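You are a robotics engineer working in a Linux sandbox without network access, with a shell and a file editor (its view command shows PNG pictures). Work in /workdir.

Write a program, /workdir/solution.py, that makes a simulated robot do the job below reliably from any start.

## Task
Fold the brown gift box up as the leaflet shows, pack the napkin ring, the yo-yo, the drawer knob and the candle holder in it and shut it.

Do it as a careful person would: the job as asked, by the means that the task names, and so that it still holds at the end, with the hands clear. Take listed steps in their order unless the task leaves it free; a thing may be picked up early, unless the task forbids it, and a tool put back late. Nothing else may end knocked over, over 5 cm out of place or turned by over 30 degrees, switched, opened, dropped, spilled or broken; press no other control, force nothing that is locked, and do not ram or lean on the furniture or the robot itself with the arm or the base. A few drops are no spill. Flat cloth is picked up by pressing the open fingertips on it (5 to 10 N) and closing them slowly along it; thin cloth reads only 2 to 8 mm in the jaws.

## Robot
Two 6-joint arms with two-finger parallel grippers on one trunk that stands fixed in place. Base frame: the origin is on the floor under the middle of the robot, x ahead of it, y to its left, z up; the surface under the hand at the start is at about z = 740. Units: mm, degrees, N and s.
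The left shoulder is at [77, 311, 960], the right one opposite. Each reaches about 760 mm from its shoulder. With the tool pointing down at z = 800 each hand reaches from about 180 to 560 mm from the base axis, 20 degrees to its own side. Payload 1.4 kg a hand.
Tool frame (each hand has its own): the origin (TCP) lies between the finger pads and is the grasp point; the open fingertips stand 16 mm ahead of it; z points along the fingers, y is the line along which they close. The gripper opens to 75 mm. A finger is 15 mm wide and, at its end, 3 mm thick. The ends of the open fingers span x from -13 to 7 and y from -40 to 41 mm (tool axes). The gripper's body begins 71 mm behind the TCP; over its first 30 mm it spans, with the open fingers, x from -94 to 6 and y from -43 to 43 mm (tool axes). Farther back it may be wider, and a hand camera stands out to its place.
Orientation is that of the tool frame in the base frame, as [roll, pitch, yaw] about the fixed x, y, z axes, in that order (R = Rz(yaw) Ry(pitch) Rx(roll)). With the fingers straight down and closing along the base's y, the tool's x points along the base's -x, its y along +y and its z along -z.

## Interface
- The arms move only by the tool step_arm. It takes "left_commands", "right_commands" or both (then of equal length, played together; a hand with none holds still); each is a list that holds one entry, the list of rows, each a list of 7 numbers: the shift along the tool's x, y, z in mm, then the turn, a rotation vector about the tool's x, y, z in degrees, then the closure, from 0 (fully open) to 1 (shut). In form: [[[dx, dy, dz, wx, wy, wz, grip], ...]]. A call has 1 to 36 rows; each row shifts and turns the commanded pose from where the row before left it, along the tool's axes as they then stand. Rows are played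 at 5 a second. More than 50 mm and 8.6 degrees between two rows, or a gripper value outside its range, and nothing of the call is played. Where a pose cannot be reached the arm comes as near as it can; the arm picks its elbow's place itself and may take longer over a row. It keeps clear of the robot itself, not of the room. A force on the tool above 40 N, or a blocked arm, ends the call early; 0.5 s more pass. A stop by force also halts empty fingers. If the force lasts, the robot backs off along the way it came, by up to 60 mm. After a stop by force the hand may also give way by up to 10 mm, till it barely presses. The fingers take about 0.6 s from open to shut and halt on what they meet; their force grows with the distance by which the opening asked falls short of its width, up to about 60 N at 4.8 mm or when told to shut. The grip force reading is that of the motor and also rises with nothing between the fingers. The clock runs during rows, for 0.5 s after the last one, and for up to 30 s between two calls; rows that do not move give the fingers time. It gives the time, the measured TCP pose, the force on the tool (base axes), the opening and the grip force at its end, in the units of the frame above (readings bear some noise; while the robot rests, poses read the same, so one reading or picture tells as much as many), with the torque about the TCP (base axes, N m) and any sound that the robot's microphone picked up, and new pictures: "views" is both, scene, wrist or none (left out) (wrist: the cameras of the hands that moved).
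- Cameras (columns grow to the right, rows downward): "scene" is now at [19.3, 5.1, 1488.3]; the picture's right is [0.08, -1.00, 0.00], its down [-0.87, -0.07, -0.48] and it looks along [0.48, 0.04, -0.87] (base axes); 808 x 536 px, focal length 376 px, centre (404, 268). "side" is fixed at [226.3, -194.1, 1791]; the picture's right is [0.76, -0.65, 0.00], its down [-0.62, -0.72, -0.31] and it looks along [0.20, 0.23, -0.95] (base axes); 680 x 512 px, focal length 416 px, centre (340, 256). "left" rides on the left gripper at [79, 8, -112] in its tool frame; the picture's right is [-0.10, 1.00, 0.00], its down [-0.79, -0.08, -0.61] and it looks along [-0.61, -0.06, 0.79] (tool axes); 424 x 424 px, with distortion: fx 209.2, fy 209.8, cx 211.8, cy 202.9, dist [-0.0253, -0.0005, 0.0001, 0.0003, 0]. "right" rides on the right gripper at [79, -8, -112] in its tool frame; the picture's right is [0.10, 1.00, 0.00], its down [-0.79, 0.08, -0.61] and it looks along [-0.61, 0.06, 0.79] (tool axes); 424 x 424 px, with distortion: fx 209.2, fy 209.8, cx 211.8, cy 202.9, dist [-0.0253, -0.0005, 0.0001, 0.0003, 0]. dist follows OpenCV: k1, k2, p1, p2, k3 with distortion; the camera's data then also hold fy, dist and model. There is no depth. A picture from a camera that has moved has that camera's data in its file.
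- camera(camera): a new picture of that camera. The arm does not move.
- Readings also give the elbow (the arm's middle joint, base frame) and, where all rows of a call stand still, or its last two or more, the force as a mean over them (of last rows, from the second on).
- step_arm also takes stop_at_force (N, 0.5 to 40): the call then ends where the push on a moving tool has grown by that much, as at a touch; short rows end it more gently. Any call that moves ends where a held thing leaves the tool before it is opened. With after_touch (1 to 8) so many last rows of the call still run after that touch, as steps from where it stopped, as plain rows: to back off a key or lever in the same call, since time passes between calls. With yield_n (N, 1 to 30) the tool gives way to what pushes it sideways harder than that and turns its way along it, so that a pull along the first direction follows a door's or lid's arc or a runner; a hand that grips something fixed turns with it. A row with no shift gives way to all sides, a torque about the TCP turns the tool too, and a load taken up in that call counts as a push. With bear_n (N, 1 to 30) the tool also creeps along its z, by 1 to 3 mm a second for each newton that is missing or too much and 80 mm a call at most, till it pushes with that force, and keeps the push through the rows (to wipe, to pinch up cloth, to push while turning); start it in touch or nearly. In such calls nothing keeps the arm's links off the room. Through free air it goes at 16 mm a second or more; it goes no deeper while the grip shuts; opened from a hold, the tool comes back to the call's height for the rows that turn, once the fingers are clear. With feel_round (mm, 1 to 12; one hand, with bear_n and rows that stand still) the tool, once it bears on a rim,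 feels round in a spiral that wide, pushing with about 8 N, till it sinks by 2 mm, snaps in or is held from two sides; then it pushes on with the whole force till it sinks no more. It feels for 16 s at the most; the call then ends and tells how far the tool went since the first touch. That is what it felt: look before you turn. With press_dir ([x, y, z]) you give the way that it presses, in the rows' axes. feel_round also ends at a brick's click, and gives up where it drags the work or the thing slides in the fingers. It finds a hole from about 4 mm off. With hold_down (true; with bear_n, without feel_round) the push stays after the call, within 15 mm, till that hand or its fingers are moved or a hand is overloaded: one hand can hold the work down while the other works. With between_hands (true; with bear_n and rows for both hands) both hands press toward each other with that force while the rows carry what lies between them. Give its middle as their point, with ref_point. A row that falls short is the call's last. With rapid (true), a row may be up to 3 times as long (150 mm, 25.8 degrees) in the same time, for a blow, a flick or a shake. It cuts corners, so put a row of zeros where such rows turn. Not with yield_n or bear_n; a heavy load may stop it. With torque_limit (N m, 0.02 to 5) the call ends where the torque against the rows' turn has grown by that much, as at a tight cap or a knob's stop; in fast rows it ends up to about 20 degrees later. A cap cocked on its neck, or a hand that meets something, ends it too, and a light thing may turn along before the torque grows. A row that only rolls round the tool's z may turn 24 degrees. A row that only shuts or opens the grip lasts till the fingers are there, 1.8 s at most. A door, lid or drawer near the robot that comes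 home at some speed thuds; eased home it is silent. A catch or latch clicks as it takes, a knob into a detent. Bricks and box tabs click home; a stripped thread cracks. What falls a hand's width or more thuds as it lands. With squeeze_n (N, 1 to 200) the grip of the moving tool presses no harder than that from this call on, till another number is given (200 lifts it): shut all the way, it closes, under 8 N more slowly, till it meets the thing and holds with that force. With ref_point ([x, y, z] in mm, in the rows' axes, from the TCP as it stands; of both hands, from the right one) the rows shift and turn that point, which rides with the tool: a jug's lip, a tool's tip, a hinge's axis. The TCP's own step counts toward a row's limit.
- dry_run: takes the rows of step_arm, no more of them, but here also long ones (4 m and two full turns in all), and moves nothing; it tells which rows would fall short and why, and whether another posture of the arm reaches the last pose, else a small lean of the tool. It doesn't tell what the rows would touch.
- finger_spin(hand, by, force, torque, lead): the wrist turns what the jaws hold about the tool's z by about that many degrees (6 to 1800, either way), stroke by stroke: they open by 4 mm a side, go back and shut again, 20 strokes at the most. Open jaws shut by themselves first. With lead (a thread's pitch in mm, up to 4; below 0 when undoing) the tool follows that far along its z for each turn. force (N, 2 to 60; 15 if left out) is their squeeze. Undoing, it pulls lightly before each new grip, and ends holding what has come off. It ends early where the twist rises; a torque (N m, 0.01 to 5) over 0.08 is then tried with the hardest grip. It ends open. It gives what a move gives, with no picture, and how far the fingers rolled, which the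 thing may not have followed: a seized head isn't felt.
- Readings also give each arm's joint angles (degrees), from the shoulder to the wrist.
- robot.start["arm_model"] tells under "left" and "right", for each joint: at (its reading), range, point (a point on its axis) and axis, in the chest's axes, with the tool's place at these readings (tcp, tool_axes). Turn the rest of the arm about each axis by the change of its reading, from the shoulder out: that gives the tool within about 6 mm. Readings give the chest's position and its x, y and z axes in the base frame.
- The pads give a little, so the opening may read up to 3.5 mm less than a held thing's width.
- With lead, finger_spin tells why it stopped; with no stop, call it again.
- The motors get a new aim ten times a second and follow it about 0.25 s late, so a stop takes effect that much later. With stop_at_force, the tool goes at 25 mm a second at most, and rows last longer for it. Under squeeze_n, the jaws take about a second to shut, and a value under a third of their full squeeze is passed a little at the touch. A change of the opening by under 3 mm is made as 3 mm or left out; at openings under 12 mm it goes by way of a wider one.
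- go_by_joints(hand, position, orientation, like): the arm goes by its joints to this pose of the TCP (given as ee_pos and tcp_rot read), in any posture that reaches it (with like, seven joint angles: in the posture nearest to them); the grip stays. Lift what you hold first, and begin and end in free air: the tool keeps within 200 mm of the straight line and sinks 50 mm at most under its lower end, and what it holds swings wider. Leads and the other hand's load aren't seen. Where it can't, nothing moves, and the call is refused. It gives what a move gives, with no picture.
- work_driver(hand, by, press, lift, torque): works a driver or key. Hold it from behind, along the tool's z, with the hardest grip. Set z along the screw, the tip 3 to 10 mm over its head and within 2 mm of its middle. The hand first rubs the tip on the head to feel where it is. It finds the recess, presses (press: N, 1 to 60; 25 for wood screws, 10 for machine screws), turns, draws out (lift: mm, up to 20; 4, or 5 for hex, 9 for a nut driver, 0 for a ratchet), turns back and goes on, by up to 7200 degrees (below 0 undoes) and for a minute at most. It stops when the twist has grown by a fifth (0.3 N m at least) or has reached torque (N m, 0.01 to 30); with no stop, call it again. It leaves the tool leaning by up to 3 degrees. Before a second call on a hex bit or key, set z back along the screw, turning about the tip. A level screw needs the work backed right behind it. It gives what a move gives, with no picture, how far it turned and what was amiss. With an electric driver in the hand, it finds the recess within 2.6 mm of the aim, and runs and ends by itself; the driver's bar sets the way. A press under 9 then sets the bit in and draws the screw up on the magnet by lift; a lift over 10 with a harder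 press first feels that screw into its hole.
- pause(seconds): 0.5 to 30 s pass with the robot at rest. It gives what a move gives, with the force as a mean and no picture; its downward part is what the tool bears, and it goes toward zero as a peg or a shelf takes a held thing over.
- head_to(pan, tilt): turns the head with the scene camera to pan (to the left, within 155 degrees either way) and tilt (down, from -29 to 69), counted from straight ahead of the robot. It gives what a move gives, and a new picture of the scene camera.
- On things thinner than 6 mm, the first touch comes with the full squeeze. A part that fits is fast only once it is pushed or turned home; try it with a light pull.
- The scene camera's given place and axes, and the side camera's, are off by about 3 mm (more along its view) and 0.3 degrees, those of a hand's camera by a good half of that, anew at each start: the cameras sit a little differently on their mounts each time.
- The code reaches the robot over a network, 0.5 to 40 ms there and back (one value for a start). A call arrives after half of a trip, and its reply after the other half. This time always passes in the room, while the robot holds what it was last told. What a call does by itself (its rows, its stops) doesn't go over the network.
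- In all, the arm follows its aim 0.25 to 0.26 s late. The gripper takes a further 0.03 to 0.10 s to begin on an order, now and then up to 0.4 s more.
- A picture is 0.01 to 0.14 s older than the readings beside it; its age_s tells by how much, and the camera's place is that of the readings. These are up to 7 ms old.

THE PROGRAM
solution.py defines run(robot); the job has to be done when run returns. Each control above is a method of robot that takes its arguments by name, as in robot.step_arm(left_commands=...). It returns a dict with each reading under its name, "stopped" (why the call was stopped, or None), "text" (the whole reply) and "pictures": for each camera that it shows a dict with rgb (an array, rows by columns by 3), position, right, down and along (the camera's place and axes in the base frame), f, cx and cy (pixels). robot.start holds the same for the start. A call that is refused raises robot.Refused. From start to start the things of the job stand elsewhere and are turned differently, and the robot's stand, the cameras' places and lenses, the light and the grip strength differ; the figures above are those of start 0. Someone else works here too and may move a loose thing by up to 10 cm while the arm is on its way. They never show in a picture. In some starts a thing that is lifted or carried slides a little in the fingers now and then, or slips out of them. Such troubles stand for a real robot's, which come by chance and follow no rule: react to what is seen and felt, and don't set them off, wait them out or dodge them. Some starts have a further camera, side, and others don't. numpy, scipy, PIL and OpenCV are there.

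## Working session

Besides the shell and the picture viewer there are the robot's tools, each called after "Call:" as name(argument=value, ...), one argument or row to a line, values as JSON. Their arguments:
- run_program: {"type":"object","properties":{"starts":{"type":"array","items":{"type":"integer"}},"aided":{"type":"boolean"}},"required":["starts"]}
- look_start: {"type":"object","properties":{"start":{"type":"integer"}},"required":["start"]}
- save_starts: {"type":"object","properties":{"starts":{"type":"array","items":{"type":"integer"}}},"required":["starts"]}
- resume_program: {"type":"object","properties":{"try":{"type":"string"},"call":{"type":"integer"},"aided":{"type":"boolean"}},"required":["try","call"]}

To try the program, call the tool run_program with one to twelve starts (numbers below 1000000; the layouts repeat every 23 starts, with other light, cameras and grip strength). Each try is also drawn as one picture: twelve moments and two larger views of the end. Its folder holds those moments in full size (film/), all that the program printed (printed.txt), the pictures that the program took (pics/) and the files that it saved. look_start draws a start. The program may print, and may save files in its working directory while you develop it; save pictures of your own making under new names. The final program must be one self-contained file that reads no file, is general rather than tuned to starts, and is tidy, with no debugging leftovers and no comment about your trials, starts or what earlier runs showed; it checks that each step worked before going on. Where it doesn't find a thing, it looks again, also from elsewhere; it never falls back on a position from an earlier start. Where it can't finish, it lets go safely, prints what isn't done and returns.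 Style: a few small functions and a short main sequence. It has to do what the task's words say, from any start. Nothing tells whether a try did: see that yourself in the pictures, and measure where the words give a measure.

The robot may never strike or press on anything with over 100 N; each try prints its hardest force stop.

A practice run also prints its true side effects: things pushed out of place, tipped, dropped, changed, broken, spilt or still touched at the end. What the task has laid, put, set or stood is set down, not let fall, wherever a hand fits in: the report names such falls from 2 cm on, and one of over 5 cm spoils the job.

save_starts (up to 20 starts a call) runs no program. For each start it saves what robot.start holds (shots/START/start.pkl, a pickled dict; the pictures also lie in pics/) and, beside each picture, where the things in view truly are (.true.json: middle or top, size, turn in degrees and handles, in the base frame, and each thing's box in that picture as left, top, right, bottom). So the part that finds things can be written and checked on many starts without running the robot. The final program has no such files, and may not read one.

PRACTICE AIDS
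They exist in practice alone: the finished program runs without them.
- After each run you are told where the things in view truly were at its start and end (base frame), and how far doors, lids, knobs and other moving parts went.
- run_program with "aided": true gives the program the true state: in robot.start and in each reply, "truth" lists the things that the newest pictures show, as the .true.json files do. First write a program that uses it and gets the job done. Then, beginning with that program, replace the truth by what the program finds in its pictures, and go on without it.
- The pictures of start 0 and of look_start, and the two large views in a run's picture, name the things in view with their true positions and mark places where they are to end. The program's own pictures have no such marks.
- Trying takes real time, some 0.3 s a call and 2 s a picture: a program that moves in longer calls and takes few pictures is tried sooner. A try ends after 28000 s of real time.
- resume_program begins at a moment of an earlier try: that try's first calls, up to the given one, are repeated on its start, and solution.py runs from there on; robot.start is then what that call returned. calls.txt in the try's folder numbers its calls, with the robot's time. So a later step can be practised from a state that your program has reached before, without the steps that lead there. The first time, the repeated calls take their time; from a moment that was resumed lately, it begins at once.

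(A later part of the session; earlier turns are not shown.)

```bash
cd /workdir && cat src/b_eye.py
```

```text
# ---------------------------------------------------------------- the cameras

HALF_OUTLINE = [(70.5, 256.7), (82, 220), (87, 220), (87, 212.7), (124, 198.7), (124, 153.5), (121, 146.7),
                (113, 131.7), (100, 117.7), (95, 113.7), (95, 111.7), (125, 111.7), (135, 93), (135, 58.2),
                (136.5, 58.2), (136.5, -58.2), (135, -58.2), (135, -96.5), (125.5, -116.3), (95, -116.3),
                (95, -106.5), (88.3, -106.5), (88.3, -113.5), (85.7, -155.3), (67, -155.3), (66, -158.6),
                (35, -158.6), (34, -155.3)]
OUTLINE = np.array(HALF_OUTLINE + [(-x, y) for x, y in HALF_OUTLINE[::-1]])
GAZES = [(-15, 58), (10, 58), (-3, 64)]
MOUNT = {hand: (np.array([79.2, 7.7 * s, -112.1]), rot(Z, 90 + 5.58 * s) @ rot(X, -37.78)) for hand, s in SIDE.items()}


def band(near, far, near_width, far_width):
    return [(near_width, near), (far_width, far), (-far_width, far), (-near_width, near)][::1 if far > near else -1]


# Each panel's parent and its corners, anticlockwise from one end of its hinge to the other.
PANELS = {"floor": (None, band(-61.5, 61.5, 91.5, 91.5)),
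          "front wall": ("floor", band(-61.5, -106.5, 93, 93)),
          "wall top": ("front wall", band(-106.5, -113.5, 88.3, 88.3)),
          "inner wall": ("wall top", band(-113.5, -156, 88.3, 85.7)),
          "back wall": ("floor", band(61.5, 106.5, 93, 93)),
          "lid": ("back wall", band(106.5, 220, 87, 87)),
          "flap": ("lid", band(220, 256.7, 82, 70.5))}
PANELS.update({f"{hand} {name}": (parent.format(hand), [(-s * x, y) for x, y in corners[::-s]])
               for hand, s in SIDE.items() for name, parent, corners in (
    ("side", "floor", [(91.5, -58.2), (136.5, -58.2), (136.5, 58.2), (91.5, 58.2)]),
    ("back ear", "{} side", [(135, 58.2), (135, 93), (125, 111.7), (95, 111.7), (95, 58.2)]),
    ("front ear", "{} side", [(95, -58.2), (95, -116.3), (125.5, -116.3), (135, -96.5), (135, -58.2)]),
    ("wing", "lid", [(87, 111), (100, 117.7), (113, 131.7), (124, 153.5), (124, 198.7), (87, 212.7)]))})


@lru_cache(4096)
def slab(name, *angles):
    """The corners of both faces of a panel, its own hinge and those of its parents being at these angles."""
    points = np.array([(x, y, z) for x, y in PANELS[name][1] for z in (0, 3.0)])
    for angle in angles:
        name, corners = PANELS[name]
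        a, b = np.array([(*corners[0], 1.5), (*corners[-1], 1.5)])
        points = a + (points - a) @ rot((a - b) / np.linalg.norm(a - b), -angle)
    return points


def chain(name, folds):
    return (folds[name], *chain(PANELS[name][0], folds)) if PANELS[name][0] else ()


def ramp(value, low, high):
    return np.clip((value - low) / (high - low), 0, 1)


def border(polygon, step=4):
    """Points along the longer edges of a clockwise polygon, and the outward normals there."""
    points, normals = [], []
    for a, b in zip(polygon, np.roll(polygon, -1, 0)):
        length = np.linalg.norm(b - a)
        if length >= 9:
            t = (b - a) / length
            for d in np.linspace(2.5, length - 2.5, max(2, int(length / step))):
                points.append([*(a + d * t), 0])
                normals.append([-t[1], t[0], 0])
    return np.array(points), np.array(normals)


class Picture:
    def __init__(self, data):
        self.data, self.position = data, np.array(data["position"], float)
        self.axes = Rotation.from_matrix(np.c_[data["right"], data["down"], data["along"]]).as_matrix()
        rgb = cv2.GaussianBlur(data["rgb"].astype("f4"), (0, 0), 0.7) + 4
        self.tan = np.log(rgb[..., 1] / rgb[..., 2]) + 0.25 * np.log(rgb[..., 1])
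        self.colour = np.log(rgb) @ np.array([[1, 0, 0], [-1, 1, 1], [0, -1, 0]], "f4")  # red, yellow, light
        self.dark = cv2.dilate((rgb.max(2) < 70).astype("u1"), np.ones((5, 5)))

    def mount(self, hand, q, shift):
        """Place the camera on a hand whose true joint angles are q."""
        p, R = forward(hand, q)
        self.position, self.axes = p + np.r_[shift[:2], 0] + R @ MOUNT[hand][0], R @ MOUNT[hand][1]
        return self

    def project(self, points):
        c, d = self.data, (points - self.position) @ self.axes
        xy = d[..., :2] / np.maximum(d[..., 2:], 1)
        r2 = np.minimum((xy * xy).sum(-1, keepdims=True), 4)
        k1, k2 = c.get("dist", (0, 0))[:2]
        return xy * (1 + r2 * (k1 + r2 * k2)) * (c["f"], c.get("fy", c["f"])) + (c["cx"], c["cy"])

    def outline(self, box, reach):
        """Points of the flat blank's rim, the pixels where the rim is seen near them, and its normals there."""
        points, normals = border(OUTLINE)
        points, normals = points @ box.R.T + box.origin, normals @ box.R.T
        points[:, 2] += 3 * (((self.position - points) * normals).sum(1) < 0)
        uv = self.project(points)
        n = (self.project(points + np.cross(normals, Z)) - uv)[:, ::-1] * (-1, 1)
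        n *= (np.sign(((self.project(points + normals) - uv) * n).sum(1)) / np.linalg.norm(n, axis=1))[:, None]
        offsets = np.arange(-reach - 1, reach + 1.01, 0.25)
        grid = (uv[:, None] + offsets[:, None] * n[:, None] - 0.5).astype("f4")
        profile = cv2.remap(self.tan, grid, None, cv2.INTER_LINEAR)
        fall = profile[:, :-8] - profile[:, 8:]
        fall[cv2.remap(self.dark, grid, None, cv2.INTER_NEAREST, borderValue=1)[:, 4:-4] > 0] = 0
        seen = fall.max(1) > 0.08
        return points[seen], (uv + offsets[4:-4][fall.argmax(1), None] * n)[seen], n[seen]

    def misfit(self, points, pixels, normals):
        return ((self.project(points) - pixels) * normals).sum(1)


def calibrate(arm, picture, box):
    """Refine the arm's joint offsets, and its shift against the head's view, by its hand's picture of the flat blank."""
    def mounted(picture, q, errors):
        return picture.mount(arm.hand, q + errors[:6], errors[6:])

    q, tries, spread = arm.bent(), [], np.r_[np.full(6, 2), 5, 3]
    for guess in [(0,) * 4] if arm.views else [(0,) * 4, (0, 1, -2, 3), (0, -1, 2, -2)]:
        errors = np.r_[arm.offset, arm.shift[:2]] + np.pad(guess, (0, 4))
        for reach in (30, 20, 12, 8, 5, 3, 3):
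            rim = mounted(picture, q, errors).outline(box, reach)
            fit = least_squares(lambda e: np.r_[mounted(picture, q, e).misfit(*rim), e / spread / 1.5], errors,
                                loss="cauchy", f_scale=max(0.5, reach / 5), max_nfev=10)
            errors = fit.x
        tries.append(((abs(fit.fun) < 0.7).sum(), errors, rim))
    matched, errors, rim = max(tries, key=lambda each: each[0])
    if matched > 60:
        arm.views.append((picture, q, rim))
        errors = least_squares(lambda e: np.concatenate([mounted(p, q, e).misfit(*rim) for p, q, rim in arm.views] + [e / spread]),
                               errors, loss="soft_l1", f_scale=2).x
        arm.offset, arm.shift[:2] = errors[:6], errors[6:]
        arm.way = Way(arm.point(), arm.pose()[1], arm.way.gap)
    return matched


class TopView:
    """A picture redrawn as a map of a level plane, one pixel a millimetre, in colours relative to the table's."""

    def __init__(self, picture, low, high, height):
        self.low, self.eye, self.height = np.array(low, float), picture.position, TABLE + height
        x, y = np.meshgrid(np.arange(low[0], high[0]), np.arange(low[1], high[1]))
        pixels = picture.project(np.dstack([x, y, np.full(x.shape, self.height)])).astype("f4") - 0.5
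        colour = cv2.remap(picture.colour, pixels, None, cv2.INTER_LINEAR)
        sample = colour[::5, ::5][colour[::5, ::5, 2] > 3.9]
        counts, edges = np.histogram(sample[:, 0] + sample[:, 1], 40, (0.14, 0.54))
        usual = edges[np.convolve(counts, np.hanning(9), "same").argmax()]
        self.colour = colour - np.median(sample[abs(sample[:, 0] + sample[:, 1] - usual) < 0.06], 0)
        self.warm = self.colour[..., 0] + self.colour[..., 1]
        self.grey = np.maximum(ramp(-self.warm, 0.1, 0.2), colour[..., 2] < 1)

    def pixels(self, points):
        share = (self.eye[2] - self.height) / (self.eye[2] - points[..., 2:])
        return self.eye[:2] + (points - self.eye)[..., :2] * share - self.low

    def draw(self, box, folds):
        """How warm the box would look: 1 on level panels and more on steep ones."""
        canvas = np.zeros(self.warm.shape, "u1")
        for points in sorted((slab(name, *chain(name, folds)) for name in PANELS), key=lambda p: p[:, 2].mean()):
            hull = cv2.convexHull((16 * self.pixels(box.origin + points @ box.R.T)).astype("i4"))
            cv2.fillConvexPoly(canvas, hull, 100 + 25 * ramp(np.hypot(*(points[1] - points[0])[:2]), 1.2, 2.7), cv2.LINE_AA, 4)
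        return canvas


class BoxView(TopView):
    """Finds the box by the card's colour."""

    def __init__(self, picture):
        super().__init__(picture, (80, -560), (880, 480), 3)
        card = ramp(self.warm / np.clip(np.median(self.warm[self.warm > 0.14]), 0.16, 0.35), 0.3, 0.7).astype("f4")
        core = cv2.erode(card, np.ones((7, 7))) * (self.warm < 0.45) + 1e-4
        level = cv2.blur(self.warm * core, (71, 71)) / cv2.blur(core, (71, 71))
        self.card = card * (1 + 0.25 * ramp(self.warm - level, 0.005, 0.045))
        self.weight = (1 - 0.6 * self.grey).astype("f4")

    def agreement(self, box, folds):
        """The share of the box's outline that has card just inside it and none just outside."""
        shape = (self.draw(box, folds) > 50).astype("u1")
        inside, outside = (cv2.distanceTransform(s, cv2.DIST_L2, 3) for s in (shape, 1 - shape))
        inside, outside = self.card[(abs(inside - 5) < 1) & (self.grey < 0.5)], self.card[abs(outside - 5) < 1]
        return min(np.r_[inside > 0.5, 0].mean(), np.r_[outside < 0.6, 0].mean())

    def search(self, folds):
        """The pose anywhere on the table at which the box covers the most card."""
        card, found = ((np.minimum(self.card, 1) - 0.5) * self.weight ** 2).astype("f4"), []
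        small = np.pad(cv2.resize(card, None, fx=0.25, fy=0.25, interpolation=cv2.INTER_AREA), 20)
        near = np.array([400, -50])
        for yaw in range(0, 360, 5):
            shape = (self.draw(Frame(*near, yaw), folds)[2::4, 2::4] > 50).astype("u1")
            x, y, w, h = cv2.boundingRect(shape)
            _, best, _, corner = cv2.minMaxLoc(cv2.matchTemplate(small, shape[y:y + h, x:x + w].astype("f4"), cv2.TM_CCORR))
            found.append((best, *(near + 4 * (np.array(corner) - (x + 20, y + 20))), yaw))
        return Frame(*max(found)[1:])

    def find(self, box, folds, doubt):
        """The agreement, pose and folds of the box: near where it was last seen, else anywhere."""
        fits = [self.fit(box, folds, doubt)] if box else []
        if not fits or self.agreement(*fits[0]) < 0.93:
            fits.append(self.fit(self.search(folds), folds, doubt))
        return max(((self.agreement(*fit), *fit) for fit in fits), key=lambda each: each[0])

    def fit(self, box, folds, doubt):
        """The pose and the hinges' angles that explain the picture best; doubt tells how far each may be off."""
        x, y = (box.at(0, 50)[:2] - self.low).astype(int)
        part = np.s_[max(y - 260, 0):y + 260, max(x - 260, 0):x + 260]
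        start, spread = np.array([0.0, 0, 0, *(folds[name] for name in doubt)]), np.array([50, 50, 20, *doubt.values()])

        def state(p):
            return box.sub(*p[:3]), {**folds, **dict(zip(doubt, p[3:]))}

        def misfit(p, blur):
            error = (self.draw(*state(p))[part] / np.float32(100) - self.card[part]) * self.weight[part]
            error = cv2.resize(error, None, fx=0.5, fy=0.5, interpolation=cv2.INTER_AREA)
            return np.r_[cv2.GaussianBlur(error, (0, 0), blur / 2).ravel() / 2, (p - start) / spread]

        p = start.copy()
        for blur in (10, 10, 6, 6, 4, 3, 2, 2):
            for k in np.flatnonzero(spread[3:] > 20) + 3 if blur in (6,) else ():
                p[k] = min(range(0, 121, 10), key=lambda a: (misfit(np.r_[p[:k], a, p[k + 1:]], 3) ** 2).sum())
            steps = np.diag(np.r_[0.5, 0.5, 0.2, np.ones(len(doubt))] * blur)
            slopes = np.array([misfit(p + d, blur) - misfit(p - d, blur) for d in steps]) / 2
            p = p - steps @ np.linalg.solve(slopes @ slopes.T, slopes @ misfit(p, blur))
        return state(p)


def disc(outer, inner=-1):
    r = np.hypot(*np.mgrid[-outer:outer + 1, -outer:outer + 1])
    kernel = ((inner < r) & (r <= outer)).astype("f4")
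    return kernel / kernel.sum()


# A thing's height of middle, and its red, yellow, darkest and lightest against the table.
LOOKS = {"napkin ring": (15, 0.3, 0.09, -1.2, -0.45), "yo-yo": (15, 0.08, 0.24, 0.13, 0.44),
         "drawer knob": (19, 0.05, -0.07, -0.88, -0.12), "candle holder": (9, 0.09, 0.25, -0.5, 0.33)}


class ThingView(TopView):
    """Finds the small round things."""

    def __init__(self, picture, low=(140, -620), high=(800, 560)):
        super().__init__(picture, low, high, 14)
        light = self.colour[..., 2]
        usual = median_filter(cv2.blur(light * (self.grey < 0.5), (3, 9))[::8], (19, 1))
        self.light = light - cv2.resize(usual, light.shape[::-1])
        odd = np.maximum(ramp(self.warm, 0.1, 0.2), ramp(abs(self.light), 0.18, 0.32)).astype("f4")
        self.odd = cv2.morphologyEx(odd, cv2.MORPH_CLOSE, (disc(5) > 0).astype("u1"))
        self.foreign = cv2.blur(self.grey, (13, 13)) > 0.8

    def on_table(self, box, folds):
        covered = self.foreign | (cv2.dilate(self.draw(box, folds), np.ones((9, 9))) > 50)
        odd = self.odd * ~covered
        return self.name(odd, cv2.filter2D(odd, -1, disc(17)) - cv2.filter2D(np.maximum(odd, covered), -1, disc(44, 36)))

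    def vacancy(self, place):
        """How bare the table is round a place; all bare places are as good as each other."""
        x, y = np.round(self.pixels(place + 14 * Z)).astype(int)
        return -max((self.odd[y - 40:y + 41, x - 40:x + 41] * disc(40)).sum(), 0.03)

    def name(self, odd, score):
        """Where the things are that look most like the blobs with the best scores."""
        places, costs, index = [], [], np.indices(odd.shape, "f4")[::-1]
        while score.max() > 0.45 and len(places) < 10:
            _, best, _, (x, y) = cv2.minMaxLoc(score)
            cv2.circle(score, (x, y), 38, 0, -1)
            part, centre = np.s_[..., max(y - 50, 0):y + 50, max(x - 50, 0):x + 50], np.array([x, y])
            for _ in range(5):
                r = np.hypot(*(index[part] - centre[:, None, None]))
                weight = odd[part] * (r < 34)
                centre = (index[part] * weight).sum((1, 2)) / weight.sum()
            look = np.r_[np.median(self.colour[part[1:]][r < 17], 0)[:2], np.percentile(self.light[part][r < 17], (10, 90))]
            places.append(self.low + centre)
            costs.append([np.linalg.norm((look - known[1:]) / (0.06, 0.07, 0.3, 0.3)) + 5 * (1 - best) for known in LOOKS.values()])
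        found = {}
        for blob, k in zip(*linear_sum_assignment(np.minimum(np.reshape(costs, (-1, 4)), 3.5))):
            if costs[blob][k] < 3.5:
                name, (height, *_) = list(LOOKS.items())[k]
                share = (self.eye[2] - TABLE - height) / (self.eye[2] - self.height)
                found[name] = np.r_[self.eye[:2] + (places[blob] - self.eye[:2]) * share, TABLE]
                self.costs = {**getattr(self, "costs", {}), name: costs[blob][k]}
        return found


class Scene:
    """What the cameras have shown of the box and of the things."""

    def __init__(self, hands):
        self.hands, self.box, self.things, self.table = hands, None, {}, None
        self.folds, self.loose = dict.fromkeys(list(PANELS)[1:], 0), set()

    def picture(self, camera):
        picture = Picture(self.hands.robot.camera(camera=camera)["pictures"][camera])
        if camera in SIDE:
            arm = self.hands.arm[camera]
            picture.mount(camera, arm.bent() + arm.offset, arm.shift)
        return picture

    def look(self, expected=()):
        """Take the hands away and see where everything is; the hinges that were worked should be at these angles."""
        self.hands.clear()
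        self.folds.update(expected)
        self.loose.update(expected)
        doubt = {name: 100 if name in expected else 4 for name in PANELS if name in self.loose}
        for pan, tilt in GAZES:
            picture = self.picture("scene")
            agreement, box, folds = BoxView(picture).find(self.box, self.folds, doubt)
            if agreement > 0.75:
                self.box, self.folds, self.table = box, folds, ThingView(picture)
                self.things = self.table.on_table(box, folds)
                return
            self.hands.robot.head_to(pan=pan, tilt=tilt)
        raise Failed("the box is not to be seen")

    def find(self, name):
        """Where a thing lies on the table; the hands' cameras look where the head's cannot."""
        for x, y in ((255, 200), (255, 450), (430, 420)):
            for hand in SIDE:
                if name not in self.things:
                    self.hands.move(hand, [Way(np.array([x, y * SIDE[hand], TABLE + 180]), tool(180), 75)])
                    for camera in (hand, "scene"):
                        self.things = {**ThingView(self.picture(camera)).on_table(self.box, self.folds), **self.things}
                    self.hands.withdraw(hand)
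        if name not in self.things:
            raise Failed(f"the {name} is not to be seen")
        return self.things[name]
```

```bash
cd /workdir && cat src/c_task.py
```

```text
# ---------------------------------------------------------------- the job

FOLDING_POSE, ROLLING_POSE = Frame(373, -97, -96), Frame(455, -115, -103)
WING_POSE, PACKING_POSE = Frame(310, -60, -86), Frame(340, -5, -180)
WORK_STRIP = (-420, 240)  # the folding needs the table between these y
PARKING = {"left": [(x, y) for y in (285, 380) for x in (430, 350, 270)], "right": [(x, -445) for x in (430, 350, 510, 270)]}
PLACES = {"napkin ring": (11, -17, -54), "yo-yo": (46, 26, 46), "drawer knob": (-44, -21, -62), "candle holder": (-24, 26, -56)}
LOCKED = {"front wall": 89, "wall top": 85, "inner wall": 94, "left side": 89, "right side": 89,
          "left front ear": 90, "right front ear": 90}
WALL, HALF_WIDTH, HALF_DEPTH = 45, 91.5, 61.5
FINGER = np.array([(x, y, -up) for up, back, half in ((0, 6, 2.5), (8, 13, 4.2), (16, 20, 6), (24, 27, 9), (32, 34, 12))
                   for x in (6, -back) for y in (half, -half)])  # the shut fingers, from their tip


def xz(v, y=0):
    return np.array([v[0], y, v[1]])


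def under(angle, tilt, length, depth=11):
    """Where, out and up from its hinge, a shut fingertip holds a flap at an angle."""
    face = 103 - tilt
    if angle < face:
        return length * cs(angle) + 1.5 * cs(angle - 90) - depth * cs(face) + 2.5 * cs(face - 90) + (0, 1.5)
    return (length - depth) * cs(angle) + 4 * cs(angle - 90) + (0, 1.5)


def grasp(place, height, R, gap=0):
    """The way that has the middle of the jaws at a height over a place."""
    return Way(place + height * Z, R, gap, tip=np.zeros(3))


def fingertip(gap, side=1):
    return np.array([0, side * gap / 2, 16])


class Job(Scene):
    def attempt(self, action, expected=()):
        """Do something, get clear if it goes wrong, and look at what came of it."""
        try:
            action()
        except Failed as trouble:
            print("Trouble:", trouble)
            self.hands.recover()
        self.look(expected)

    def fold(self, pose, action, expected, tries=3):
        """Work hinges, with the box near a pose, till they are seen to rest near the expected angles."""
        for _ in range(tries):
            self.bring(pose, 30)
            self.attempt(action, expected)
            if all(self.folds[name] > 0.75 * angle - 4 for name, angle in expected.items()):
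                return
        raise Failed(f"the {' and '.join(expected)} would not fold")

    def bring(self, pose, slack=12):
        """Clear the table round a pose and move the box there."""
        for _ in range(12):
            strays = [name for name, place in self.things.items() if WORK_STRIP[0] < place[1] < WORK_STRIP[1]]
            if strays:
                self.attempt(partial(self.park, strays[0]))
            elif np.linalg.norm(pose.origin - self.box.origin) < slack and abs(wrap(pose.yaw - self.box.yaw)) < slack / 3:
                return
            else:
                tray = min(self.folds["left side"], self.folds["right side"]) > 45
                self.attempt(partial(self.carry if tray else self.slide, pose))
        raise Failed("the box could not be brought where the hands can work it")

    def angle(self, side):
        return np.clip(self.folds[side], 65, 92)

    def calibrate(self):
        """Let each hand's camera see the flat blank, to learn where the hand truly is."""
        for hand, arm in self.hands.arm.items():
            for _ in range(3):
                box, views = self.box, list(arm.views)
                centre = Frame(*np.clip(box.origin[:2], (390, -150), (410, 80)), -90).side(hand)
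                for at, R in (((90, -80, 140), tool(-100, -30, 15)), ((100, -70, 90), tool(-70, 0, 25)),
                              ((70, -90, 70), tool(-110, -60, 5))):
                    self.hands.move(hand, [centre.way(at, R)])
                    self.calibrate_by(hand)
                self.look()
                if len(arm.views) > len(views) and np.linalg.norm(self.box.origin - box.origin) < 3:
                    break
                arm.views = views

    def calibrate_by(self, hand):
        return calibrate(self.hands.arm[hand], self.picture(hand), self.box)

    def hold(self, hand, way, force=16):
        """Press the card down with the shut fingertips."""
        self.hands.travel(hand, way._replace(at=way.at + 20 * Z))
        self.hands.touch(hand, way, force)

    def slide(self, goal):
        """Slide and turn the flat blank toward a pose, under a fingertip of each hand."""
        start, shift, ways = self.box.origin, goal.origin - self.box.origin, {}
        turn = np.clip((goal.yaw - self.box.yaw + 135) % 360 - 135, -50, 50)
        for hand, s in SIDE.items():
            points = [start + u * shift + rot(Z, (u - 0.5) * turn) @ (0, 112 * s, 3) for u in np.linspace(0, 1, 31)]
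            R = self.hands.arm[hand].choose(lambda R: [Way(p, R) for p in points[::10]],
                       [tool(180 - s * aside, 110 * s, tilt) for aside in (0, 60, 120) for tilt in (20, 32, 45)])
            self.hold(hand, Way(points[0], R), 10)
            ways[hand] = [Way(b, R, 0, 6.5 * (b - a) / np.linalg.norm(b - a) - 10 * Z) for a, b in zip(points, points[1:])]
        self.hands.play({hand: each[:1] for hand, each in ways.items()}, 12, 0)
        self.hands.play(ways, 12)
        self.hands.steer({hand: each[-1:] for hand, each in ways.items()})

    def crease_side(self, hand):
        """Start a side's fold: one hand holds it down while the other lifts the blank by its far edge."""
        lifter, hands = OTHER[hand], self.hands
        self.hold(hand, self.box.side(hand).way((114, 0, 3), tool(-90, 0, 25)))
        hinge, span = self.box.side(lifter).sub(-HALF_WIDTH, 0), 2 * HALF_WIDTH + WALL

        def way(at, push=(0, 0)):
            return hinge.way(xz(at), tool(-90, 0, 12), 30, xz(push), fingertip(30, -1))

        def arc(angles):
            return [way((span - 3) * cs(a), -6 * cs(a)) for a in angles]

        hands.travel(lifter, way((span + 14, 20)))
        hands.touch(lifter, way((span + 12, 0)), 6)
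        hands.move(lifter, [way((span, 0), (-10, -6)), way((span - 2, 0), (-8, -3))], 4)
        hands.move(lifter, arc(range(0, 46, 5)), 8)
        hands.move(lifter, arc(range(45, 9, -5)) + [way((span - 3) * cs(8), (-2, 0)), way((span + 25, 25))], 12)

    def sweep(self, hand, hinge, R, length, top, force, start=20):
        """Fold a flap that stands off the table over to an angle, with a finger behind it."""
        def way(at, push=(0, 0)):
            return hinge.way(xz(at), R, 0, xz(push))

        def arc(angles, share):
            return [way(under(a, 40, length), force * np.clip(share(a), 0, 1) * cs(a + 90)) for a in angles]

        self.hands.travel(hand, way((length + 24, 15)))
        self.hands.move(hand, [way((length + 12, 1)), way((length - 6, 1))], 10)
        force = self.hands.crank(hand, lambda a, f: way(under(a, 40, length), f * cs(a + 90)), start, top, 2, 12)
        self.hands.move(hand, arc(range(top, 70, -10), lambda a: (a - top + 50) / 50) + [way((length, 55))], 8)

    def fold_side(self, hand):
        self.hold(OTHER[hand], self.box.side(OTHER[hand]).way((10, 0, 3), tool(-90, 0, 25)))
        self.sweep(hand, self.box.side(hand).sub(HALF_WIDTH, 0), tool(-90, 0, 40), WALL, 147, 5.5)

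    def fold_ears(self, hand):
        self.hold(OTHER[hand], self.box.side(OTHER[hand]).way((25, 0, 3), tool(-90, 0, 25)))
        frame, lean = self.box.side(hand), rot(Y, 93 - self.angle(hand + " side"))
        if self.folds[hand + " back ear"] < 70:
            self.push_ear(hand, frame, lean, rot(Y, 25) @ tool(-90, -90, 6))
        if self.folds[hand + " front ear"] < 70:
            self.push_ear(hand, frame.sub(0, 0, 0, -1), lean, rot(Y, 25) @ tool(-15, -90, 8))

    def push_ear(self, hand, frame, lean, R):
        """Push an ear round with a finger, low at first so that the side does not give way instead."""
        hull = FINGER @ R.T

        def way(angle, off=0, lift=0):
            turn, share = lean @ rot(Z, angle), np.clip(angle / 85, 0, 1)
            height, ahead = 20 + 9 * share, -turn @ X
            off += 1.5 + (hull[hull @ lean @ Z < 46 - height] @ ahead).max()
            at = (HALF_WIDTH, 58.2, 1.5 + lift) + turn @ (off, 38, height)
            return frame.way(at, R, 0, np.clip(angle / 50, 0, 2.5) * ahead * (lift == 0))

        self.hands.travel(hand, way(-10, 12, 4))
        self.hands.move(hand, [way(a) for a in range(-10, 161, 10)], 6)
        self.hands.move(hand, [way(a, 2, 1) for a in range(160, 59, -20)] + [way(60, 2, 50)], 12)

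    def pinch(self, hand, way, gap=36):
        """Take hold of a standing wall."""
        self.hands.travel(hand, way._replace(at=way.at - 50 * way.R[:, 2], gap=gap))
        self.hands.hover(hand, way._replace(gap=gap), 15)
        self.hands.move(hand, [way], wait=5)

    def side_grip(self, wall, y, lean):
        """The point and the tool's axes for pinching a side that stands at an angle, leant toward the front."""
        return xz((HALF_WIDTH, 1.5) + 16 * cs(wall), y), rot(Y, 90 - wall) @ tool(-90, -90, lean)

    def hold_side(self, hand):
        """Pinch a side, set it upright and press the tray down by it."""
        frame = self.box.side(hand)
        self.pinch(hand, frame.way(*self.side_grip(self.angle(hand + " side"), 15, 9)))
        self.hands.move(hand, [frame.way(*self.side_grip(91, 15, 9), 0, -14 * Z)], 5)

    def by_a_side(self, plan, leans):
        """Pinch a side with whichever hand and lean reach best, and go along plan(side, lean)."""
        def reach(option):
            ways = plan(*option[1:])
            return min(self.hands.arm[option[0]].room([backed(ways[0], 50), *ways]), 12)

        hand, *grip = max([(hand, side, lean) for lean in leans for side in ("right", "left") for hand in (side, OTHER[side])], key=reach)
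        ways = plan(*grip)
        self.pinch(hand, ways[0])
        self.hands.move(hand, ways, 6)
        self.hands.let_go(hand)

    def crease_end(self, end):
        """Start the fold of the front or back wall by tipping the tray onto it."""
        pivot = np.array([0, end * HALF_DEPTH, 0])

        def plan(side, lean):
            at, R = self.side_grip(self.angle(side + " side"), end * 25, lean)
            return [self.box.side(side).way(pivot + rot(X, -end * a) @ (at - pivot), rot(X, -end * a) @ R, 0,
                                            -min(a / 3, 7) * Z) for a in (*range(0, 56, 7), *range(56, -1, -7))]

        self.by_a_side(plan, (40, 30, 20, 10) if end > 0 else (-22, -10, 0))

    def carry(self, place):
        """Slide the tray to a place."""
        start = self.box
        shift, turn = (place.origin - start.origin)[:2], wrap(place.yaw - start.yaw)

        def plan(side, lean):
            grip = self.side_grip(self.angle(side + " side"), 0, lean)
            return [Frame(*(start.origin[:2] + u * shift), start.yaw + u * turn).side(side).way(*grip, 0, -2 * (u > 0) * Z)
                    for u in np.linspace(0, 1, 9)]

        self.by_a_side(plan, (9, 20, 0, -10))

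    def roll_front(self):
        """Raise the front wall, roll its top and the inner wall over the ears and press the tabs home."""
        hand, holder, hands = "left", "right", self.hands
        self.hold_side(holder)
        hinge = self.box.side(hand).sub(55, -HALF_DEPTH, -90)

        def way(at, tilt, gap=0, push=(0, 0)):
            return hinge.way(xz(at), rot(X, -22) @ tool(90, 0, tilt), gap, xz(push), fingertip(gap, -1))

        def behind(wall, roll, tilt, force, gap=0):
            at = WALL * cs(wall) + 7 * cs(wall + min(0.8 * roll, 90)) + under(wall + roll, tilt, 44, 13)
            return way(at, tilt, gap, force * cs(wall + roll + 90))

        hands.travel(hand, way((112, 12), 28))
        hands.move(hand, [way((80, 12), 28)], 10)
        hands.move(hand, [behind(a, a / 6, np.interp(a, (60, 90), (28, 10)), a / 30) for a in range(25, 91, 5)], 6)
        hands.move(hand, [behind(90, a, np.interp(a, (15, 60), (10, 0)), 5.5, np.clip((a - 55) * 1.6, 0, 52))
                          for a in range(15, 146, 5)], 5)
        hands.move(hand, [way((-18, 18), 0, 20, (0, -4))], 10, wait=4)
        self.hands.let_go(holder)
        self.press_tabs(hand, holder)

    def press_tabs(self, hand, presser):
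        """Bear on the wall's top while the other hand squeezes the inner wall over the slots."""
        hands, seat = self.hands, self.box.side(presser).way((55, -53, 50), tool(-90, 0, 25))
        hands.bear(presser, seat, 18)
        arm, hands.heard = hands.arm[hand], ""
        around = arm.way._replace(at=arm.way.at - arm.way.R @ (arm.way.tip - TIP), tip=TIP, push=np.zeros(3))
        for _ in range(3):
            hands.move(hand, [around._replace(gap=8.5)], wait=6)
            hands.move(hand, [around], wait=4)
            if "click" in hands.heard:
                break
        self.hands.let_go(hand)

    def fold_flap(self, hand, hinge, press, lean, top):
        """Fold a flap of the raised lid right over: the lid is pressed down till the flap lands on a finger."""
        def way(at, push=(0, 0)):
            return hinge.way(xz(at), rot(Y, 44) @ tool(-90, -90, lean), 0, xz(push))

        def arc(angle, force):
            return way(under(angle, 44, 37, 13), force * cs(angle + 90))

        hands = self.hands
        hands.travel(hand, way((62, 12)), 100)
        hands.move(hand, [way((50, 6)), way((29, 6))], 10)
        hands.travel(OTHER[hand], press._replace(at=press.at + 55 * Z), 100)
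        hands.move(OTHER[hand], [press._replace(push=-4 * Z)], 6, wait=0)
        hands.touch(OTHER[hand], press, 16)
        force = hands.crank(hand, arc, 30, 100, 3, 12)
        if top > 100:
            force = hands.crank(hand, arc, 100, top, force, 5)
        hands.move(hand, [arc(a, force * max(a - top + 50, 0) / 50) for a in range(top, 70, -10)] + [way((37, 55))], 8)
        hands.withdraw(hand, 100)
        hands.rise(OTHER[hand], 100)

    def fold_wing(self, hand):
        press = self.box.side(OTHER[hand]).way((10, 155, 3), tool(-80, -35, 28))
        self.fold_flap(hand, self.box.side(hand).sub(87, 168), press, 18, 185)

    def fold_lid_flap(self):
        press = self.box.way((0, 150, 3), tool(0, -90, 30))
        self.fold_flap("right", self.box.sub(0, 220, 90), press, 0, 100)

    def shut(self):
        """Raise the lid, hook a finger over its flap, lead that in behind the front wall and press the lid home."""
        hands, hinge = self.hands, self.box.sub(15, HALF_DEPTH, 90)

        def behind(wall, lid):
            tilt, depth = np.interp(wall + lid, (90, 150), (40, 16)), np.interp(wall + lid, (75, 125), (22, 56))
            at = WALL * cs(wall) + under(wall + lid, tilt, 113.5, depth)
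            return hinge.way(xz(at), tool(-90, 0, tilt), 0, xz(depth / 20 * cs(wall + lid + 90)))

        def astride(lid, span, push, finger):
            """One fingertip is on the lid's middle, the other is so far ahead along it and so deep under its face."""
            gap, lean = np.hypot(*span), azimuth(span)
            at = (3, WALL + 1.5) + 57 * cs(lid + 90) + 1.5 * cs(lid) + (finger > 0) * gap * cs(lid + 90 + lean)
            return hinge.way(xz(at), tool(-90, 0, 90 - lid - lean), gap, xz(push), fingertip(gap, finger))

        def hooked(lid, flap):
            return astride(lid, (56.5, 1.5) + 21 * cs(flap) + 1.5 * cs(flap - 90), ((flap - 55) / 11, -3.5), 1)

        anchor = self.box.way((-18, -54, 50), tool(0, -85, 62))
        hands.bear("left", anchor, 20)
        hands.travel("right", hinge.way((185, 0, 14), tool(-90, 0, 40)), 130)
        hands.move("right", [hinge.way((165, 0, 12), tool(-90, 0, 40))], 10)
        hands.move("right", [behind(a, a / 5) for a in range(20, 91, 5)], 10)
        hands.move("right", [behind(90, a) for a in range(20, 61, 5)], 5)
        hands.steer({"right": [astride(62, (73, 16), (-1, -3), -1)]})
        hands.steer({"right": [hooked(63, a) for a in (60, 80, 100, 115)]})
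        hands.steer({"right": [hooked(a, 115) for a in (67, 71, 75)]})
        hands.move("right", [astride(77, (70, 26), (0, -7), -1), astride(80, (74, 6), (0, -9), -1)], 4)
        hands.move("left", [anchor, anchor._replace(at=self.box.at(-18, -95, 58))], 8)
        hands.steer({"right": [astride(90, (74, -10), (0, -5), -1)]})
        hands.rise("right", 100)

    def pick(self, hand, place, R):
        """Take the thing that the hand's camera shows near a place."""
        hands = self.hands
        hands.travel(hand, grasp(np.maximum(place, (255, -np.inf, 0)), 75, R, 75), 100)
        seen = ThingView(self.picture(hand), place[:2] - 150, place[:2] + 150).on_table(self.box, self.folds)
        seen = [each for each in seen.values() if np.linalg.norm(each - place) < 25]
        if not seen:
            raise Failed("a thing is no longer where it was")
        hands.hover(hand, grasp(seen[0], 52, R, 75), 20)
        hands.hover(hand, grasp(seen[0], 22, R, 75), 15)
        hands.move(hand, [grasp(seen[0], 22, R)], wait=5, squeeze_n=30)
        if not 15 < hands.arm[hand].width < 60:
            raise Failed("the jaws missed a thing")

    def put(self, hand, place, R, height):
        """Set the held thing down from a height, and go back up."""
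        hands = self.hands
        hands.hover(hand, grasp(place, height, R), 20)
        hands.hover(hand, grasp(place, 52, R), 10)
        hands.hover(hand, grasp(place, 25, R), 10)
        hands.move(hand, [grasp(place, 21, R)._replace(push=-2 * Z)], 5)
        hands.move(hand, [grasp(place, 21, R), grasp(place, 21, R, hands.arm[hand].width + 12)], wait=4, squeeze_n=200)
        hands.rise(hand, height)

    def move_thing(self, hand, start, R, route, goal, R_goal, height):
        """Carry a thing low along a route, then at a height to its goal; if that fails, put it back."""
        self.pick(hand, start, R)
        try:
            route = [grasp(start, 64, R), *(grasp(place, 64, R_goal) for place in route)]
            self.hands.move(hand, [*route, grasp(route[-1].at, height - 64, route[-1].R)], 25, wait=0)
            self.put(hand, goal, R_goal, height)
        except Failed:
            if self.hands.arm[hand].width > 15 and self.hands.arm[hand].way.gap == 0:
                self.hands.rise(hand, 120)
                self.put(hand, start, R, 120)
            raise

    def park(self, name):
        """Move a thing out of the way of the folding, to where its hand can take it from straight above."""
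        start = self.things[name]
        hand = "left" if start[1] > self.box.origin[1] else "right"
        goal = max((np.r_[spot, TABLE] for spot in PARKING[hand]), key=self.table.vacancy)

        def lean(place, tilt, turn):
            heading = azimuth((60, 300 * SIDE[hand]) - place[:2]) if tilt else 180 - SIDE[hand] * turn
            return tool(heading, heading, tilt)

        def plan(option):
            return [grasp(place, z, lean(place, *option)) for place in (start, goal) for z in (22, 64, 100)]

        option = self.hands.arm[hand].choose(plan, [(0, 0), (0, 30), (0, -30), *((tilt, 0) for tilt in (10, 20, 30, 40, -15))])
        height = 64 if self.folds["left side"] < 45 else 115
        self.move_thing(hand, start, lean(start, *option), [], goal, lean(goal, *option), height)

    def pack(self, name):
        """Put a thing in its place in the box, going round the open lid."""
        start, (x, y, heading) = self.find(name), PLACES[name]
        hand = "left" if start[1] > self.box.origin[1] else "right"
        arm, R_goal = self.hands.arm[hand], self.box.R @ tool(heading)

        def plan(R):
            return [grasp(start, z, R) for z in (22, 100)]

        R = arm.choose(plan, [tool(180 - SIDE[hand] * turn) for turn in (0, 30, -30, 60)])
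        if arm.room(plan(R)) < 4:
            return self.park(name)
        route = [(x, -125)] if hand == "left" else [(-150, min(self.box.local(start)[1], 330)), (-150, y)]
        self.move_thing(hand, start, R, [self.box.at(*each) for each in route], self.box.at(x, y, 3), R_goal, 87)

    # ------------------------------------------------------------ the leaflet's steps

    def lay_out(self):
        self.hands.robot.head_to(pan=GAZES[-1][0], tilt=GAZES[-1][1])
        self.look()
        self.calibrate()
        for name in PLACES:
            self.find(name)
        self.bring(FOLDING_POSE)
        self.calibrate()

    def raise_sides(self):
        for hand in SIDE:
            self.fold(FOLDING_POSE, partial(self.crease_side, hand), {f"{hand} side": 11})
        for hand in SIDE:
            self.fold(FOLDING_POSE, partial(self.fold_side, hand), {f"{hand} side": 82})

    def turn_ears_in(self):
        for hand in SIDE:
            self.fold(FOLDING_POSE, partial(self.fold_ears, hand),
                      {f"{hand} side": 75, f"{hand} back ear": 86, f"{hand} front ear": 86})
        self.fold(FOLDING_POSE, partial(self.crease_end, 1), {"back wall": 17})

    def lock_front(self):
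        self.bring(ROLLING_POSE)
        self.fold(ROLLING_POSE, partial(self.crease_end, -1), {"front wall": 21})
        self.folds.update(LOCKED)
        self.fold(ROLLING_POSE, self.roll_front, {"front wall": 89}, 1)
        self.folds.update(LOCKED)
        self.loose -= set(LOCKED)

    def fold_lid(self):
        self.bring(WING_POSE)
        for hand in SIDE:
            self.fold(WING_POSE, partial(self.fold_wing, hand), {f"{hand} wing": 100})
        self.bring(PACKING_POSE)
        self.fold(PACKING_POSE, self.fold_lid_flap, {"flap": 55})

    def pack_things(self):
        for name in PLACES:
            for _ in range(5):
                self.attempt(partial(self.pack, name))
                if name not in self.things:
                    break
            else:
                raise Failed(f"the {name} could not be packed")

    def shut_lid(self):
        self.fold(PACKING_POSE, self.shut, {"back wall": 88, "lid": 92}, 2)
```

```bash
cd /workdir && cat src/y_job.py src/z_dev.py dev/f1.py dev/f2.py dev/f4.py lg.sh dev/show.py
```

```text
class DevJob(Dev, Job):
    STEPS = ['lay_out', 'raise_sides', 'turn_ears_in', 'lock_front', 'fold_lid', 'pack_things', 'shut_lid']
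    def __init__(s, robot):
        Job.__init__(s, DevHands(robot)); s.hands.job = s; s.T = {}; s.bias = None
    def picture(s, camera):
        p = Job.picture(s, camera); r = s.hands.robot.reply
        s.seen = s.note(r); pickle.dump({**r, 'mount': (p.position, p.axes)}, open(f'snap{s.n:03d}_{camera}.pkl', 'wb')); s.n += 1
        return p
    def look(s, expected=()):
        Job.look(s, expected); T = s.seen; b = T.get('box'); out = [f'#{s.n - 1}', np.r_[s.box.origin[:2], s.box.yaw]]
        if b:
            e = np.r_[s.box.origin[:2] - b['centre'][:2], wrap(s.box.yaw - b['yaw'])]
            if s.bias is None: s.bias = e; out.append('bias')
            else: e = e - s.bias
            out.append('(%.1f %.1f %.1f)' % tuple(e) + (f" TILT {b['tilt']}" if b['tilt'] > 1 else ''))
        for n, a in s.folds.items():
            t = T.get(n, {}).get('now')
            if n in expected or (t is not None and abs(t - a) > 9): out.append(f"{ab(n)}={a:.0f}" + (f"/{t:.0f}" if t is not None else ''))
        for n in LOOKS:
            if n in s.things and n in T and np.linalg.norm(s.things[n][:2] - T[n]['centre'][:2]) > 16: out.append(f"!{ab(n)} {s.things[n][:2]}/{T[n]['centre']}")
            if n in T and T[n]['tilt'] > 10: out.append(f"{ab(n)} tilt {T[n]['tilt']}")
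        out.append('[' + ' '.join(ab(n) for n in s.things) + ']')
        log('  ', *out)
    def attempt(s, action, expected=()):
        f = getattr(action, 'func', action); s.hands.quiet = f.__name__ not in getattr(s, 'loud', ())
        log(f"{s.hands.robot.last['clock']:.0f}s c{s.hands.robot.k}", f.__name__, *[a for a in getattr(action, 'args', ()) if not isinstance(a, Frame)]); LOG.flush()
        s.save(f'c{s.hands.robot.k}')
        def act():
            try: action()
            except Failed as e: log('   TROUBLE', e); raise
        Job.attempt(s, act, expected)
    def calibrate_by(s, hand):
        m = Job.calibrate_by(s, hand); a = s.hands.arm[hand]; s.cal = getattr(s, 'cal', []) + [int(m)]
        if len(s.cal) == 3: log('   calib', hand[0], s.cal, np.round(a.offset, 1).tolist(), a.shift); s.cal = []
    def pick(s, hand, place, R):
        Job.pick(s, hand, place, R); a = s.hands.arm[hand]
        t = min((np.array(s.T[n]['centre'][:2]) for n in LOOKS if n in s.T), key=lambda c: np.linalg.norm(c - place[:2]), default=None)
        log('   picked', hand[0], a.way.at[:2], 'true', t, f'tilt {np.degrees(np.arccos(min(1, -R[2, 2]))):.0f} w{a.width:.0f}')
    def script(s, frm=None, to=None):
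        for n in s.STEPS[s.STEPS.index(frm) + 1 if frm else 0:s.STEPS.index(to) + 1 if to else None]:
            getattr(s, n)(); s.mark(n)


# ================= development rig (not part of the final program)
import pickle, glob, os
LOG = open('log.txt', 'w')
np.set_printoptions(precision=0, suppress=True, linewidth=200)
def log(*a): print(*a, file=LOG, flush=True)
BALLS = [((0, 0, 12), 6, 1), ((-10, 0, -20), 16, 1), ((-25, 0, -48), 24, 1)] + [((x, y, -78), 22, 0) for x in (-15, -44, -72) for y in (-22, 22)] + [((-44, 0, z), 32, 0) for z in (-110, -140, -170)] + [((84, 0, -118), 22, 0), ((20, 0, -105), 12, 0), ((50, 0, -105), 12, 0)]
BALLS += [((x, y * k, z), r, 0) for x, y, z, r in ((-88, 50, -64, 12), (12, 46, -60, 10), (-40, 52, -70, 14), (-64, 50, -68, 12), (-14, 50, -66, 12)) for k in (1, -1)]
def balls(hand, q, gap):
    p, R = forward(hand, q); out = [[*(p + R @ (np.array(c) + [0, s * f * gap / 2, 0])), r] for c, r, f in BALLS for s in ((-1, 1) if f else (1,))]
    R = rot(Z, -SIDE[hand] * q[0]); p = np.array([60, 300 * SIDE[hand], 960]) + R @ (20, 0, 0)
    for bend, link, bs in ((q[1], (0, 0, 264), []), (q[2] - 90, (245, 0, 60), [(-121, 0, 14, 52)]), (q[3], (74, 0, 0), [(7, 0, 67, 34), (-26, 0, 66, 34), (-60, 0, 9, 47)])):
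        R = R @ rot(Y, bend); p = p + R @ link; out += [[*(p + R @ b[:3]), b[3]] for b in bs]
    return np.array(out)
LEAF = Frame(565, 25, -85)
def leaflet(A):
    L = LEAF.local(A[:, :3]); return (np.hypot(np.maximum(L[:, 0], 0), np.maximum(np.maximum(L[:, 2] * .578 - L[:, 1] * .816, 0), L[:, 2] - 265)) - A[:, 3]).min()
class Counter:
    def __init__(s, robot): s.robot = robot; s.k = 0; s.start = s.last = robot.start; s.Refused = getattr(robot, 'Refused', Exception)
    def __getattr__(s, a):
        f = getattr(s.robot, a)
        def call(**kw):
            r = f(**kw); s.k += 1
            s.reply = r
            if 'clock' in r: s.last = r
            return r
        return call
class Virtual:
    def __init__(s, n): s.start = pickle.load(open(f'/workdir/shots/{n}/start.pkl', 'rb')); s.n = n
class DevHands(Hands):
    verbose = 1; quiet = True
    def __init__(s, robot):
        s.virtual = isinstance(robot, Virtual)
        if 'left_ee_pos' in robot.start: super().__init__(Counter(robot))
        else: s.robot = Counter(robot)
    def play(s, ways, speed=35, wait=2, **limits):
        import sys
        f = sys._getframe(1); names = []
        while f and len(names) < 2:
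            if f.f_code.co_name not in ('move', 'm', 'play'): names.append(f.f_code.co_name)
            f = f.f_back
        if s.virtual:
            for hand, ws in ways.items():
                arm, oth = s.arm[hand], s.arm[OTHER[hand]]
                st = arm.steps(ws, max(speed, 25)); m = min((arm.room([w]), i) for i, w in enumerate(st)); d = lf = 999
                O = balls(oth.hand, oth.goal, oth.way.gap)
                for w in st:
                    arm.rows(w); A = balls(hand, arm.goal, w.gap)
                    if len(ways) == 1: d = min(d, (np.linalg.norm(A[:, None, :3] - O[None, :, :3], axis=2) - A[:, 3:] - O[:, 3]).min())
                    lf = min(lf, leaflet(A))
                arm.q = arm.goal + FLEX * arm.lead + BACKLASH * arm.sense
                s.worst = np.minimum(getattr(s, 'worst', 99), (m[0], d, lf))
                if s.verbose and (m[0] < 6 or d < 5 or lf < 10):
                    w = st[m[1]]; log('!!', hand[0], '<'.join(names), f'room {m[0]:.0f} arms {d:.0f} leaf {lf:.0f}', w.at, inverse(hand, w.at - w.R @ w.tip, w.R))
            return
        h0 = len(s.heard); B = s.job.box or FOLDING_POSE; ok = True
        try: super().play(ways, speed, wait, **limits)
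        except Failed as e: ok = False; err = e
        extra = [l for l in s.heard[h0:].replace('clock', '\nclock').split('\n') if l and not l.startswith(('left_', 'right_', 'chest', 'head', 'clock', 'stops so far')) and 'joints allow' not in l]
        if extra: log('   TEXT', names, extra)
        for hand, ws in ways.items():
            arm, w = s.arm[hand], ws[-1]
            if not ok or (not s.quiet and names[0] not in ('hover', 'rise', 'travel', 'withdraw', 'crank', 'touch', 'steer')):
                log(f"{s.robot.last['clock']:.0f}", hand[0], '<'.join(names), B.local(arm.point(w.tip)), 'e', (arm.point(w.tip) - w.at) @ B.R, 'F', np.array(s.robot.last[hand + '_wrist_force']) @ B.R, f'w{arm.width:.1f}', '' if ok else 'STOP')
        if not ok: raise err
    def hover(s, hand, way, speed=35):
        super().hover(hand, way, speed); e = s.arm[hand].error()
        if not s.virtual and np.linalg.norm(e) > 5: log("   hover error", hand[0], e @ s.job.box.R)
    def crank(s, hand, path, start, end, force, most):
        tr = []
        def p(a, f):
            if not tr or tr[-1][1] != round(f, 1): tr.append((int(a), round(float(f), 1)))
            return path(a, f)
        f = super().crank(hand, p, start, end, force, most)
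        if not s.quiet: log('   crank', ' '.join(f'{a}:{f}' for a, f in tr))
        return f
    def steer(s, ways, **k):
        k0 = s.robot.k; super().steer(ways, **k)
        if not s.quiet: log('   steer', s.robot.k - k0, *[f'{h[0]} e {s.arm[h].error() @ s.job.box.R} push {s.arm[h].way.push @ s.job.box.R}' for h in ways])
    def touch(s, hand, way, force):
        super().touch(hand, way, force)
        if not s.quiet: log('   height', hand[0], round(s.arm[hand].shift[2], 1))
class Dev:
    """mixin: truth, snapshots, marks"""
    n = 0
    def note(s, r):
        t = r.get('truth') or []
        t = t['things'] if isinstance(t, dict) else t
        seen = {x['name'].replace('brown gift box ', '').replace('brown gift ', '').replace('lid wing', 'wing').replace('lid flap', 'flap'): x for x in t}
        s.T = {**getattr(s, 'T', {}), **seen}; return seen
    def snap(s, *cams):
        for c in cams:
            s.picture(c); log(f'   #{s.n - 1}', ' '.join(f"{ab(n)}={t['now']:.0f}" for n, t in sorted(s.seen.items()) if 'now' in t and abs(t['now']) > 1.5))
    def mark(s, name):
        log('MARK', name, 'call', s.hands.robot.k); s.save(name)
    def save(s, name):
        pickle.dump({'job': {k: v for k, v in s.__dict__.items() if k not in ('hands', 'robot', 'box', 'table', 'empty')}, 'box': (*s.box.origin[:2], s.box.yaw), 'k': s.hands.robot.k,
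                     'arms': {h: {**a.__dict__, 'way': tuple(a.way), 'views': []} for h, a in s.hands.arm.items()}}, open(f'mark_{name}.pkl', 'wb'))
    def load(s, run, name):
        d = pickle.load(open(glob.glob(f'/workdir/runs/{run}*/mark_{name}.pkl')[0], 'rb'))
        s.__dict__.update(d['job']); s.box = Frame(*d['box']); s.n = 0; s.hands.robot.k = d['k']; s.hands.arm = {}; s.hands.heard = ''; s.hands.lost = set(); s.hands.robot.last = {'clock': 0}
        for h, a in d['arms'].items():
            s.hands.arm[h] = Arm.__new__(Arm); s.hands.arm[h].__dict__.update({**a, 'way': Way(*a['way'])})
ab = lambda n: ''.join(w[0] for w in n.split()).upper() if n != 'lid' else 'LID'
def run(robot):
    j = DevJob(robot); j.loud = ('shut', 'roll_front'); j.script()
def run(robot):
    j = DevJob(robot); j.hands.verbose = 1
    if j.hands.virtual: j.box=PACKING_POSE; j.clear()
    else: j.load('073','packed')
    j.script('packed')
def run(robot):
    j = DevJob(robot); H = j.hands; H.robot.head_to(pan=-3, tilt=64); j.look(); D = []
    def shot(hand, tag):
        r = H.robot.camera(camera=hand); D.append((hand, tag, H.arm[hand].bent(), r['pictures'][hand]))
    for hand in SIDE:
        centre = Frame(*np.clip(j.box.origin[:2], (390, -150), (410, 80)), -90).side(hand)
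        for at, R in (((90, -80, 140), tool(-100, -30, 15)), ((100, -70, 90), tool(-70, 0, 25)), ((70, -90, 70), tool(-110, -60, 5))):
            H.move(hand, [centre.way(at, R)]); shot(hand, 'cal')
        for at, R in (((100, 60, 100), tool(-60, 0, 40)), ((40, 60, 100), tool(-130, -90, 15)), ((60, -20, 100), tool(-10, -90, 20))):
            w = centre.way(at, R); log(hand, H.arm[hand].room([w])); H.move(hand, [w]); shot(hand, 'extra')
        F, P, Q = FOLDING_POSE.side(hand), PACKING_POSE, ROLLING_POSE
        V = [F.way((114, 0, 55), tool(-90, 0, 25)), F.way((140, 0, 55), tool(-90, 0, 40)), F.way((90, -80, 55), rot(Y, 25) @ tool(-90, -90, 6)), WING_POSE.side(hand).way((110, 160, 55), rot(Y, 44) @ tool(-90, -90, 18))]
        if hand == 'left': V += [Q.side(hand).sub(55, -HALF_DEPTH, -90).way((0, 0, 55), rot(X, -22) @ tool(90, 0, 5)), P.way((-18, -54, 60), tool(0, -85, 62))]
        else: V += [Q.way((55, -53, 55), tool(-90, 0, 25)), P.sub(15, HALF_DEPTH, 90).way((-60, 0, 70), tool(-90, 0, 10))]
        V += [P.way((0, 0, 60), tool(-55))]
        for w in V: H.move(hand, [w._replace(at=w.at + 30 * Z), w]); shot(hand, 'val')
        H.withdraw(hand)
    pickle.dump((D, (*j.box.origin[:2], j.box.yaw), j.T['box']), open('cal.pkl', 'wb'))
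#!/bin/bash
cat $(ls -d /workdir/runs/* | tail -${2:-1} | head -1)/log.txt | tail -n +${1:-1} | sed -E 's/ [A-Z]+=-?0\.[0-4]\b//g; s/ +/ /g; s/\[ /[/g; s/\.0\b//g; s/\. / /g; s/\.\]/]/g'
import sys,glob,pickle,cv2,numpy as np
sys.path.insert(0,'/workdir/dev')
from mont import mont
# show.py run cols width spec...   spec: 3r / 3l / 3s / 3d [:x0,y0,x1,y1]
run=sorted(glob.glob('/workdir/runs/*'))[int(sys.argv[1])] if sys.argv[1].startswith('-') else glob.glob(f'/workdir/runs/{sys.argv[1]}_*')[0]
ims=[]
for s in sys.argv[4:]:
    s,*crop=s.split(':'); c={'r':'right','l':'left','s':'scene','d':'side'}[s[-1]]
    im=pickle.load(open(f'{run}/snap{int(s[:-1]):03d}_{c}.pkl','rb'))['pictures'][c]['rgb'][...,::-1].copy()
    b=list(map(int,crop[0].split(','))) if crop else {'s':(250,100,560,400),'d':(190,110,510,420)}.get(s[-1],(0,0,424,300))
    im=im[b[1]:b[3],b[0]:b[2]]; w=int(sys.argv[3])
    im=cv2.resize(im,(w,im.shape[0]*w//im.shape[1]),interpolation=cv2.INTER_CUBIC)
    im=((im/255.)**.8*255).astype('u1')
    cv2.putText(im,s,(5,20),0,.7,(0,0,255),2); ims.append(im)
mont(ims,int(sys.argv[2]),'/workdir/v/m.png')
```

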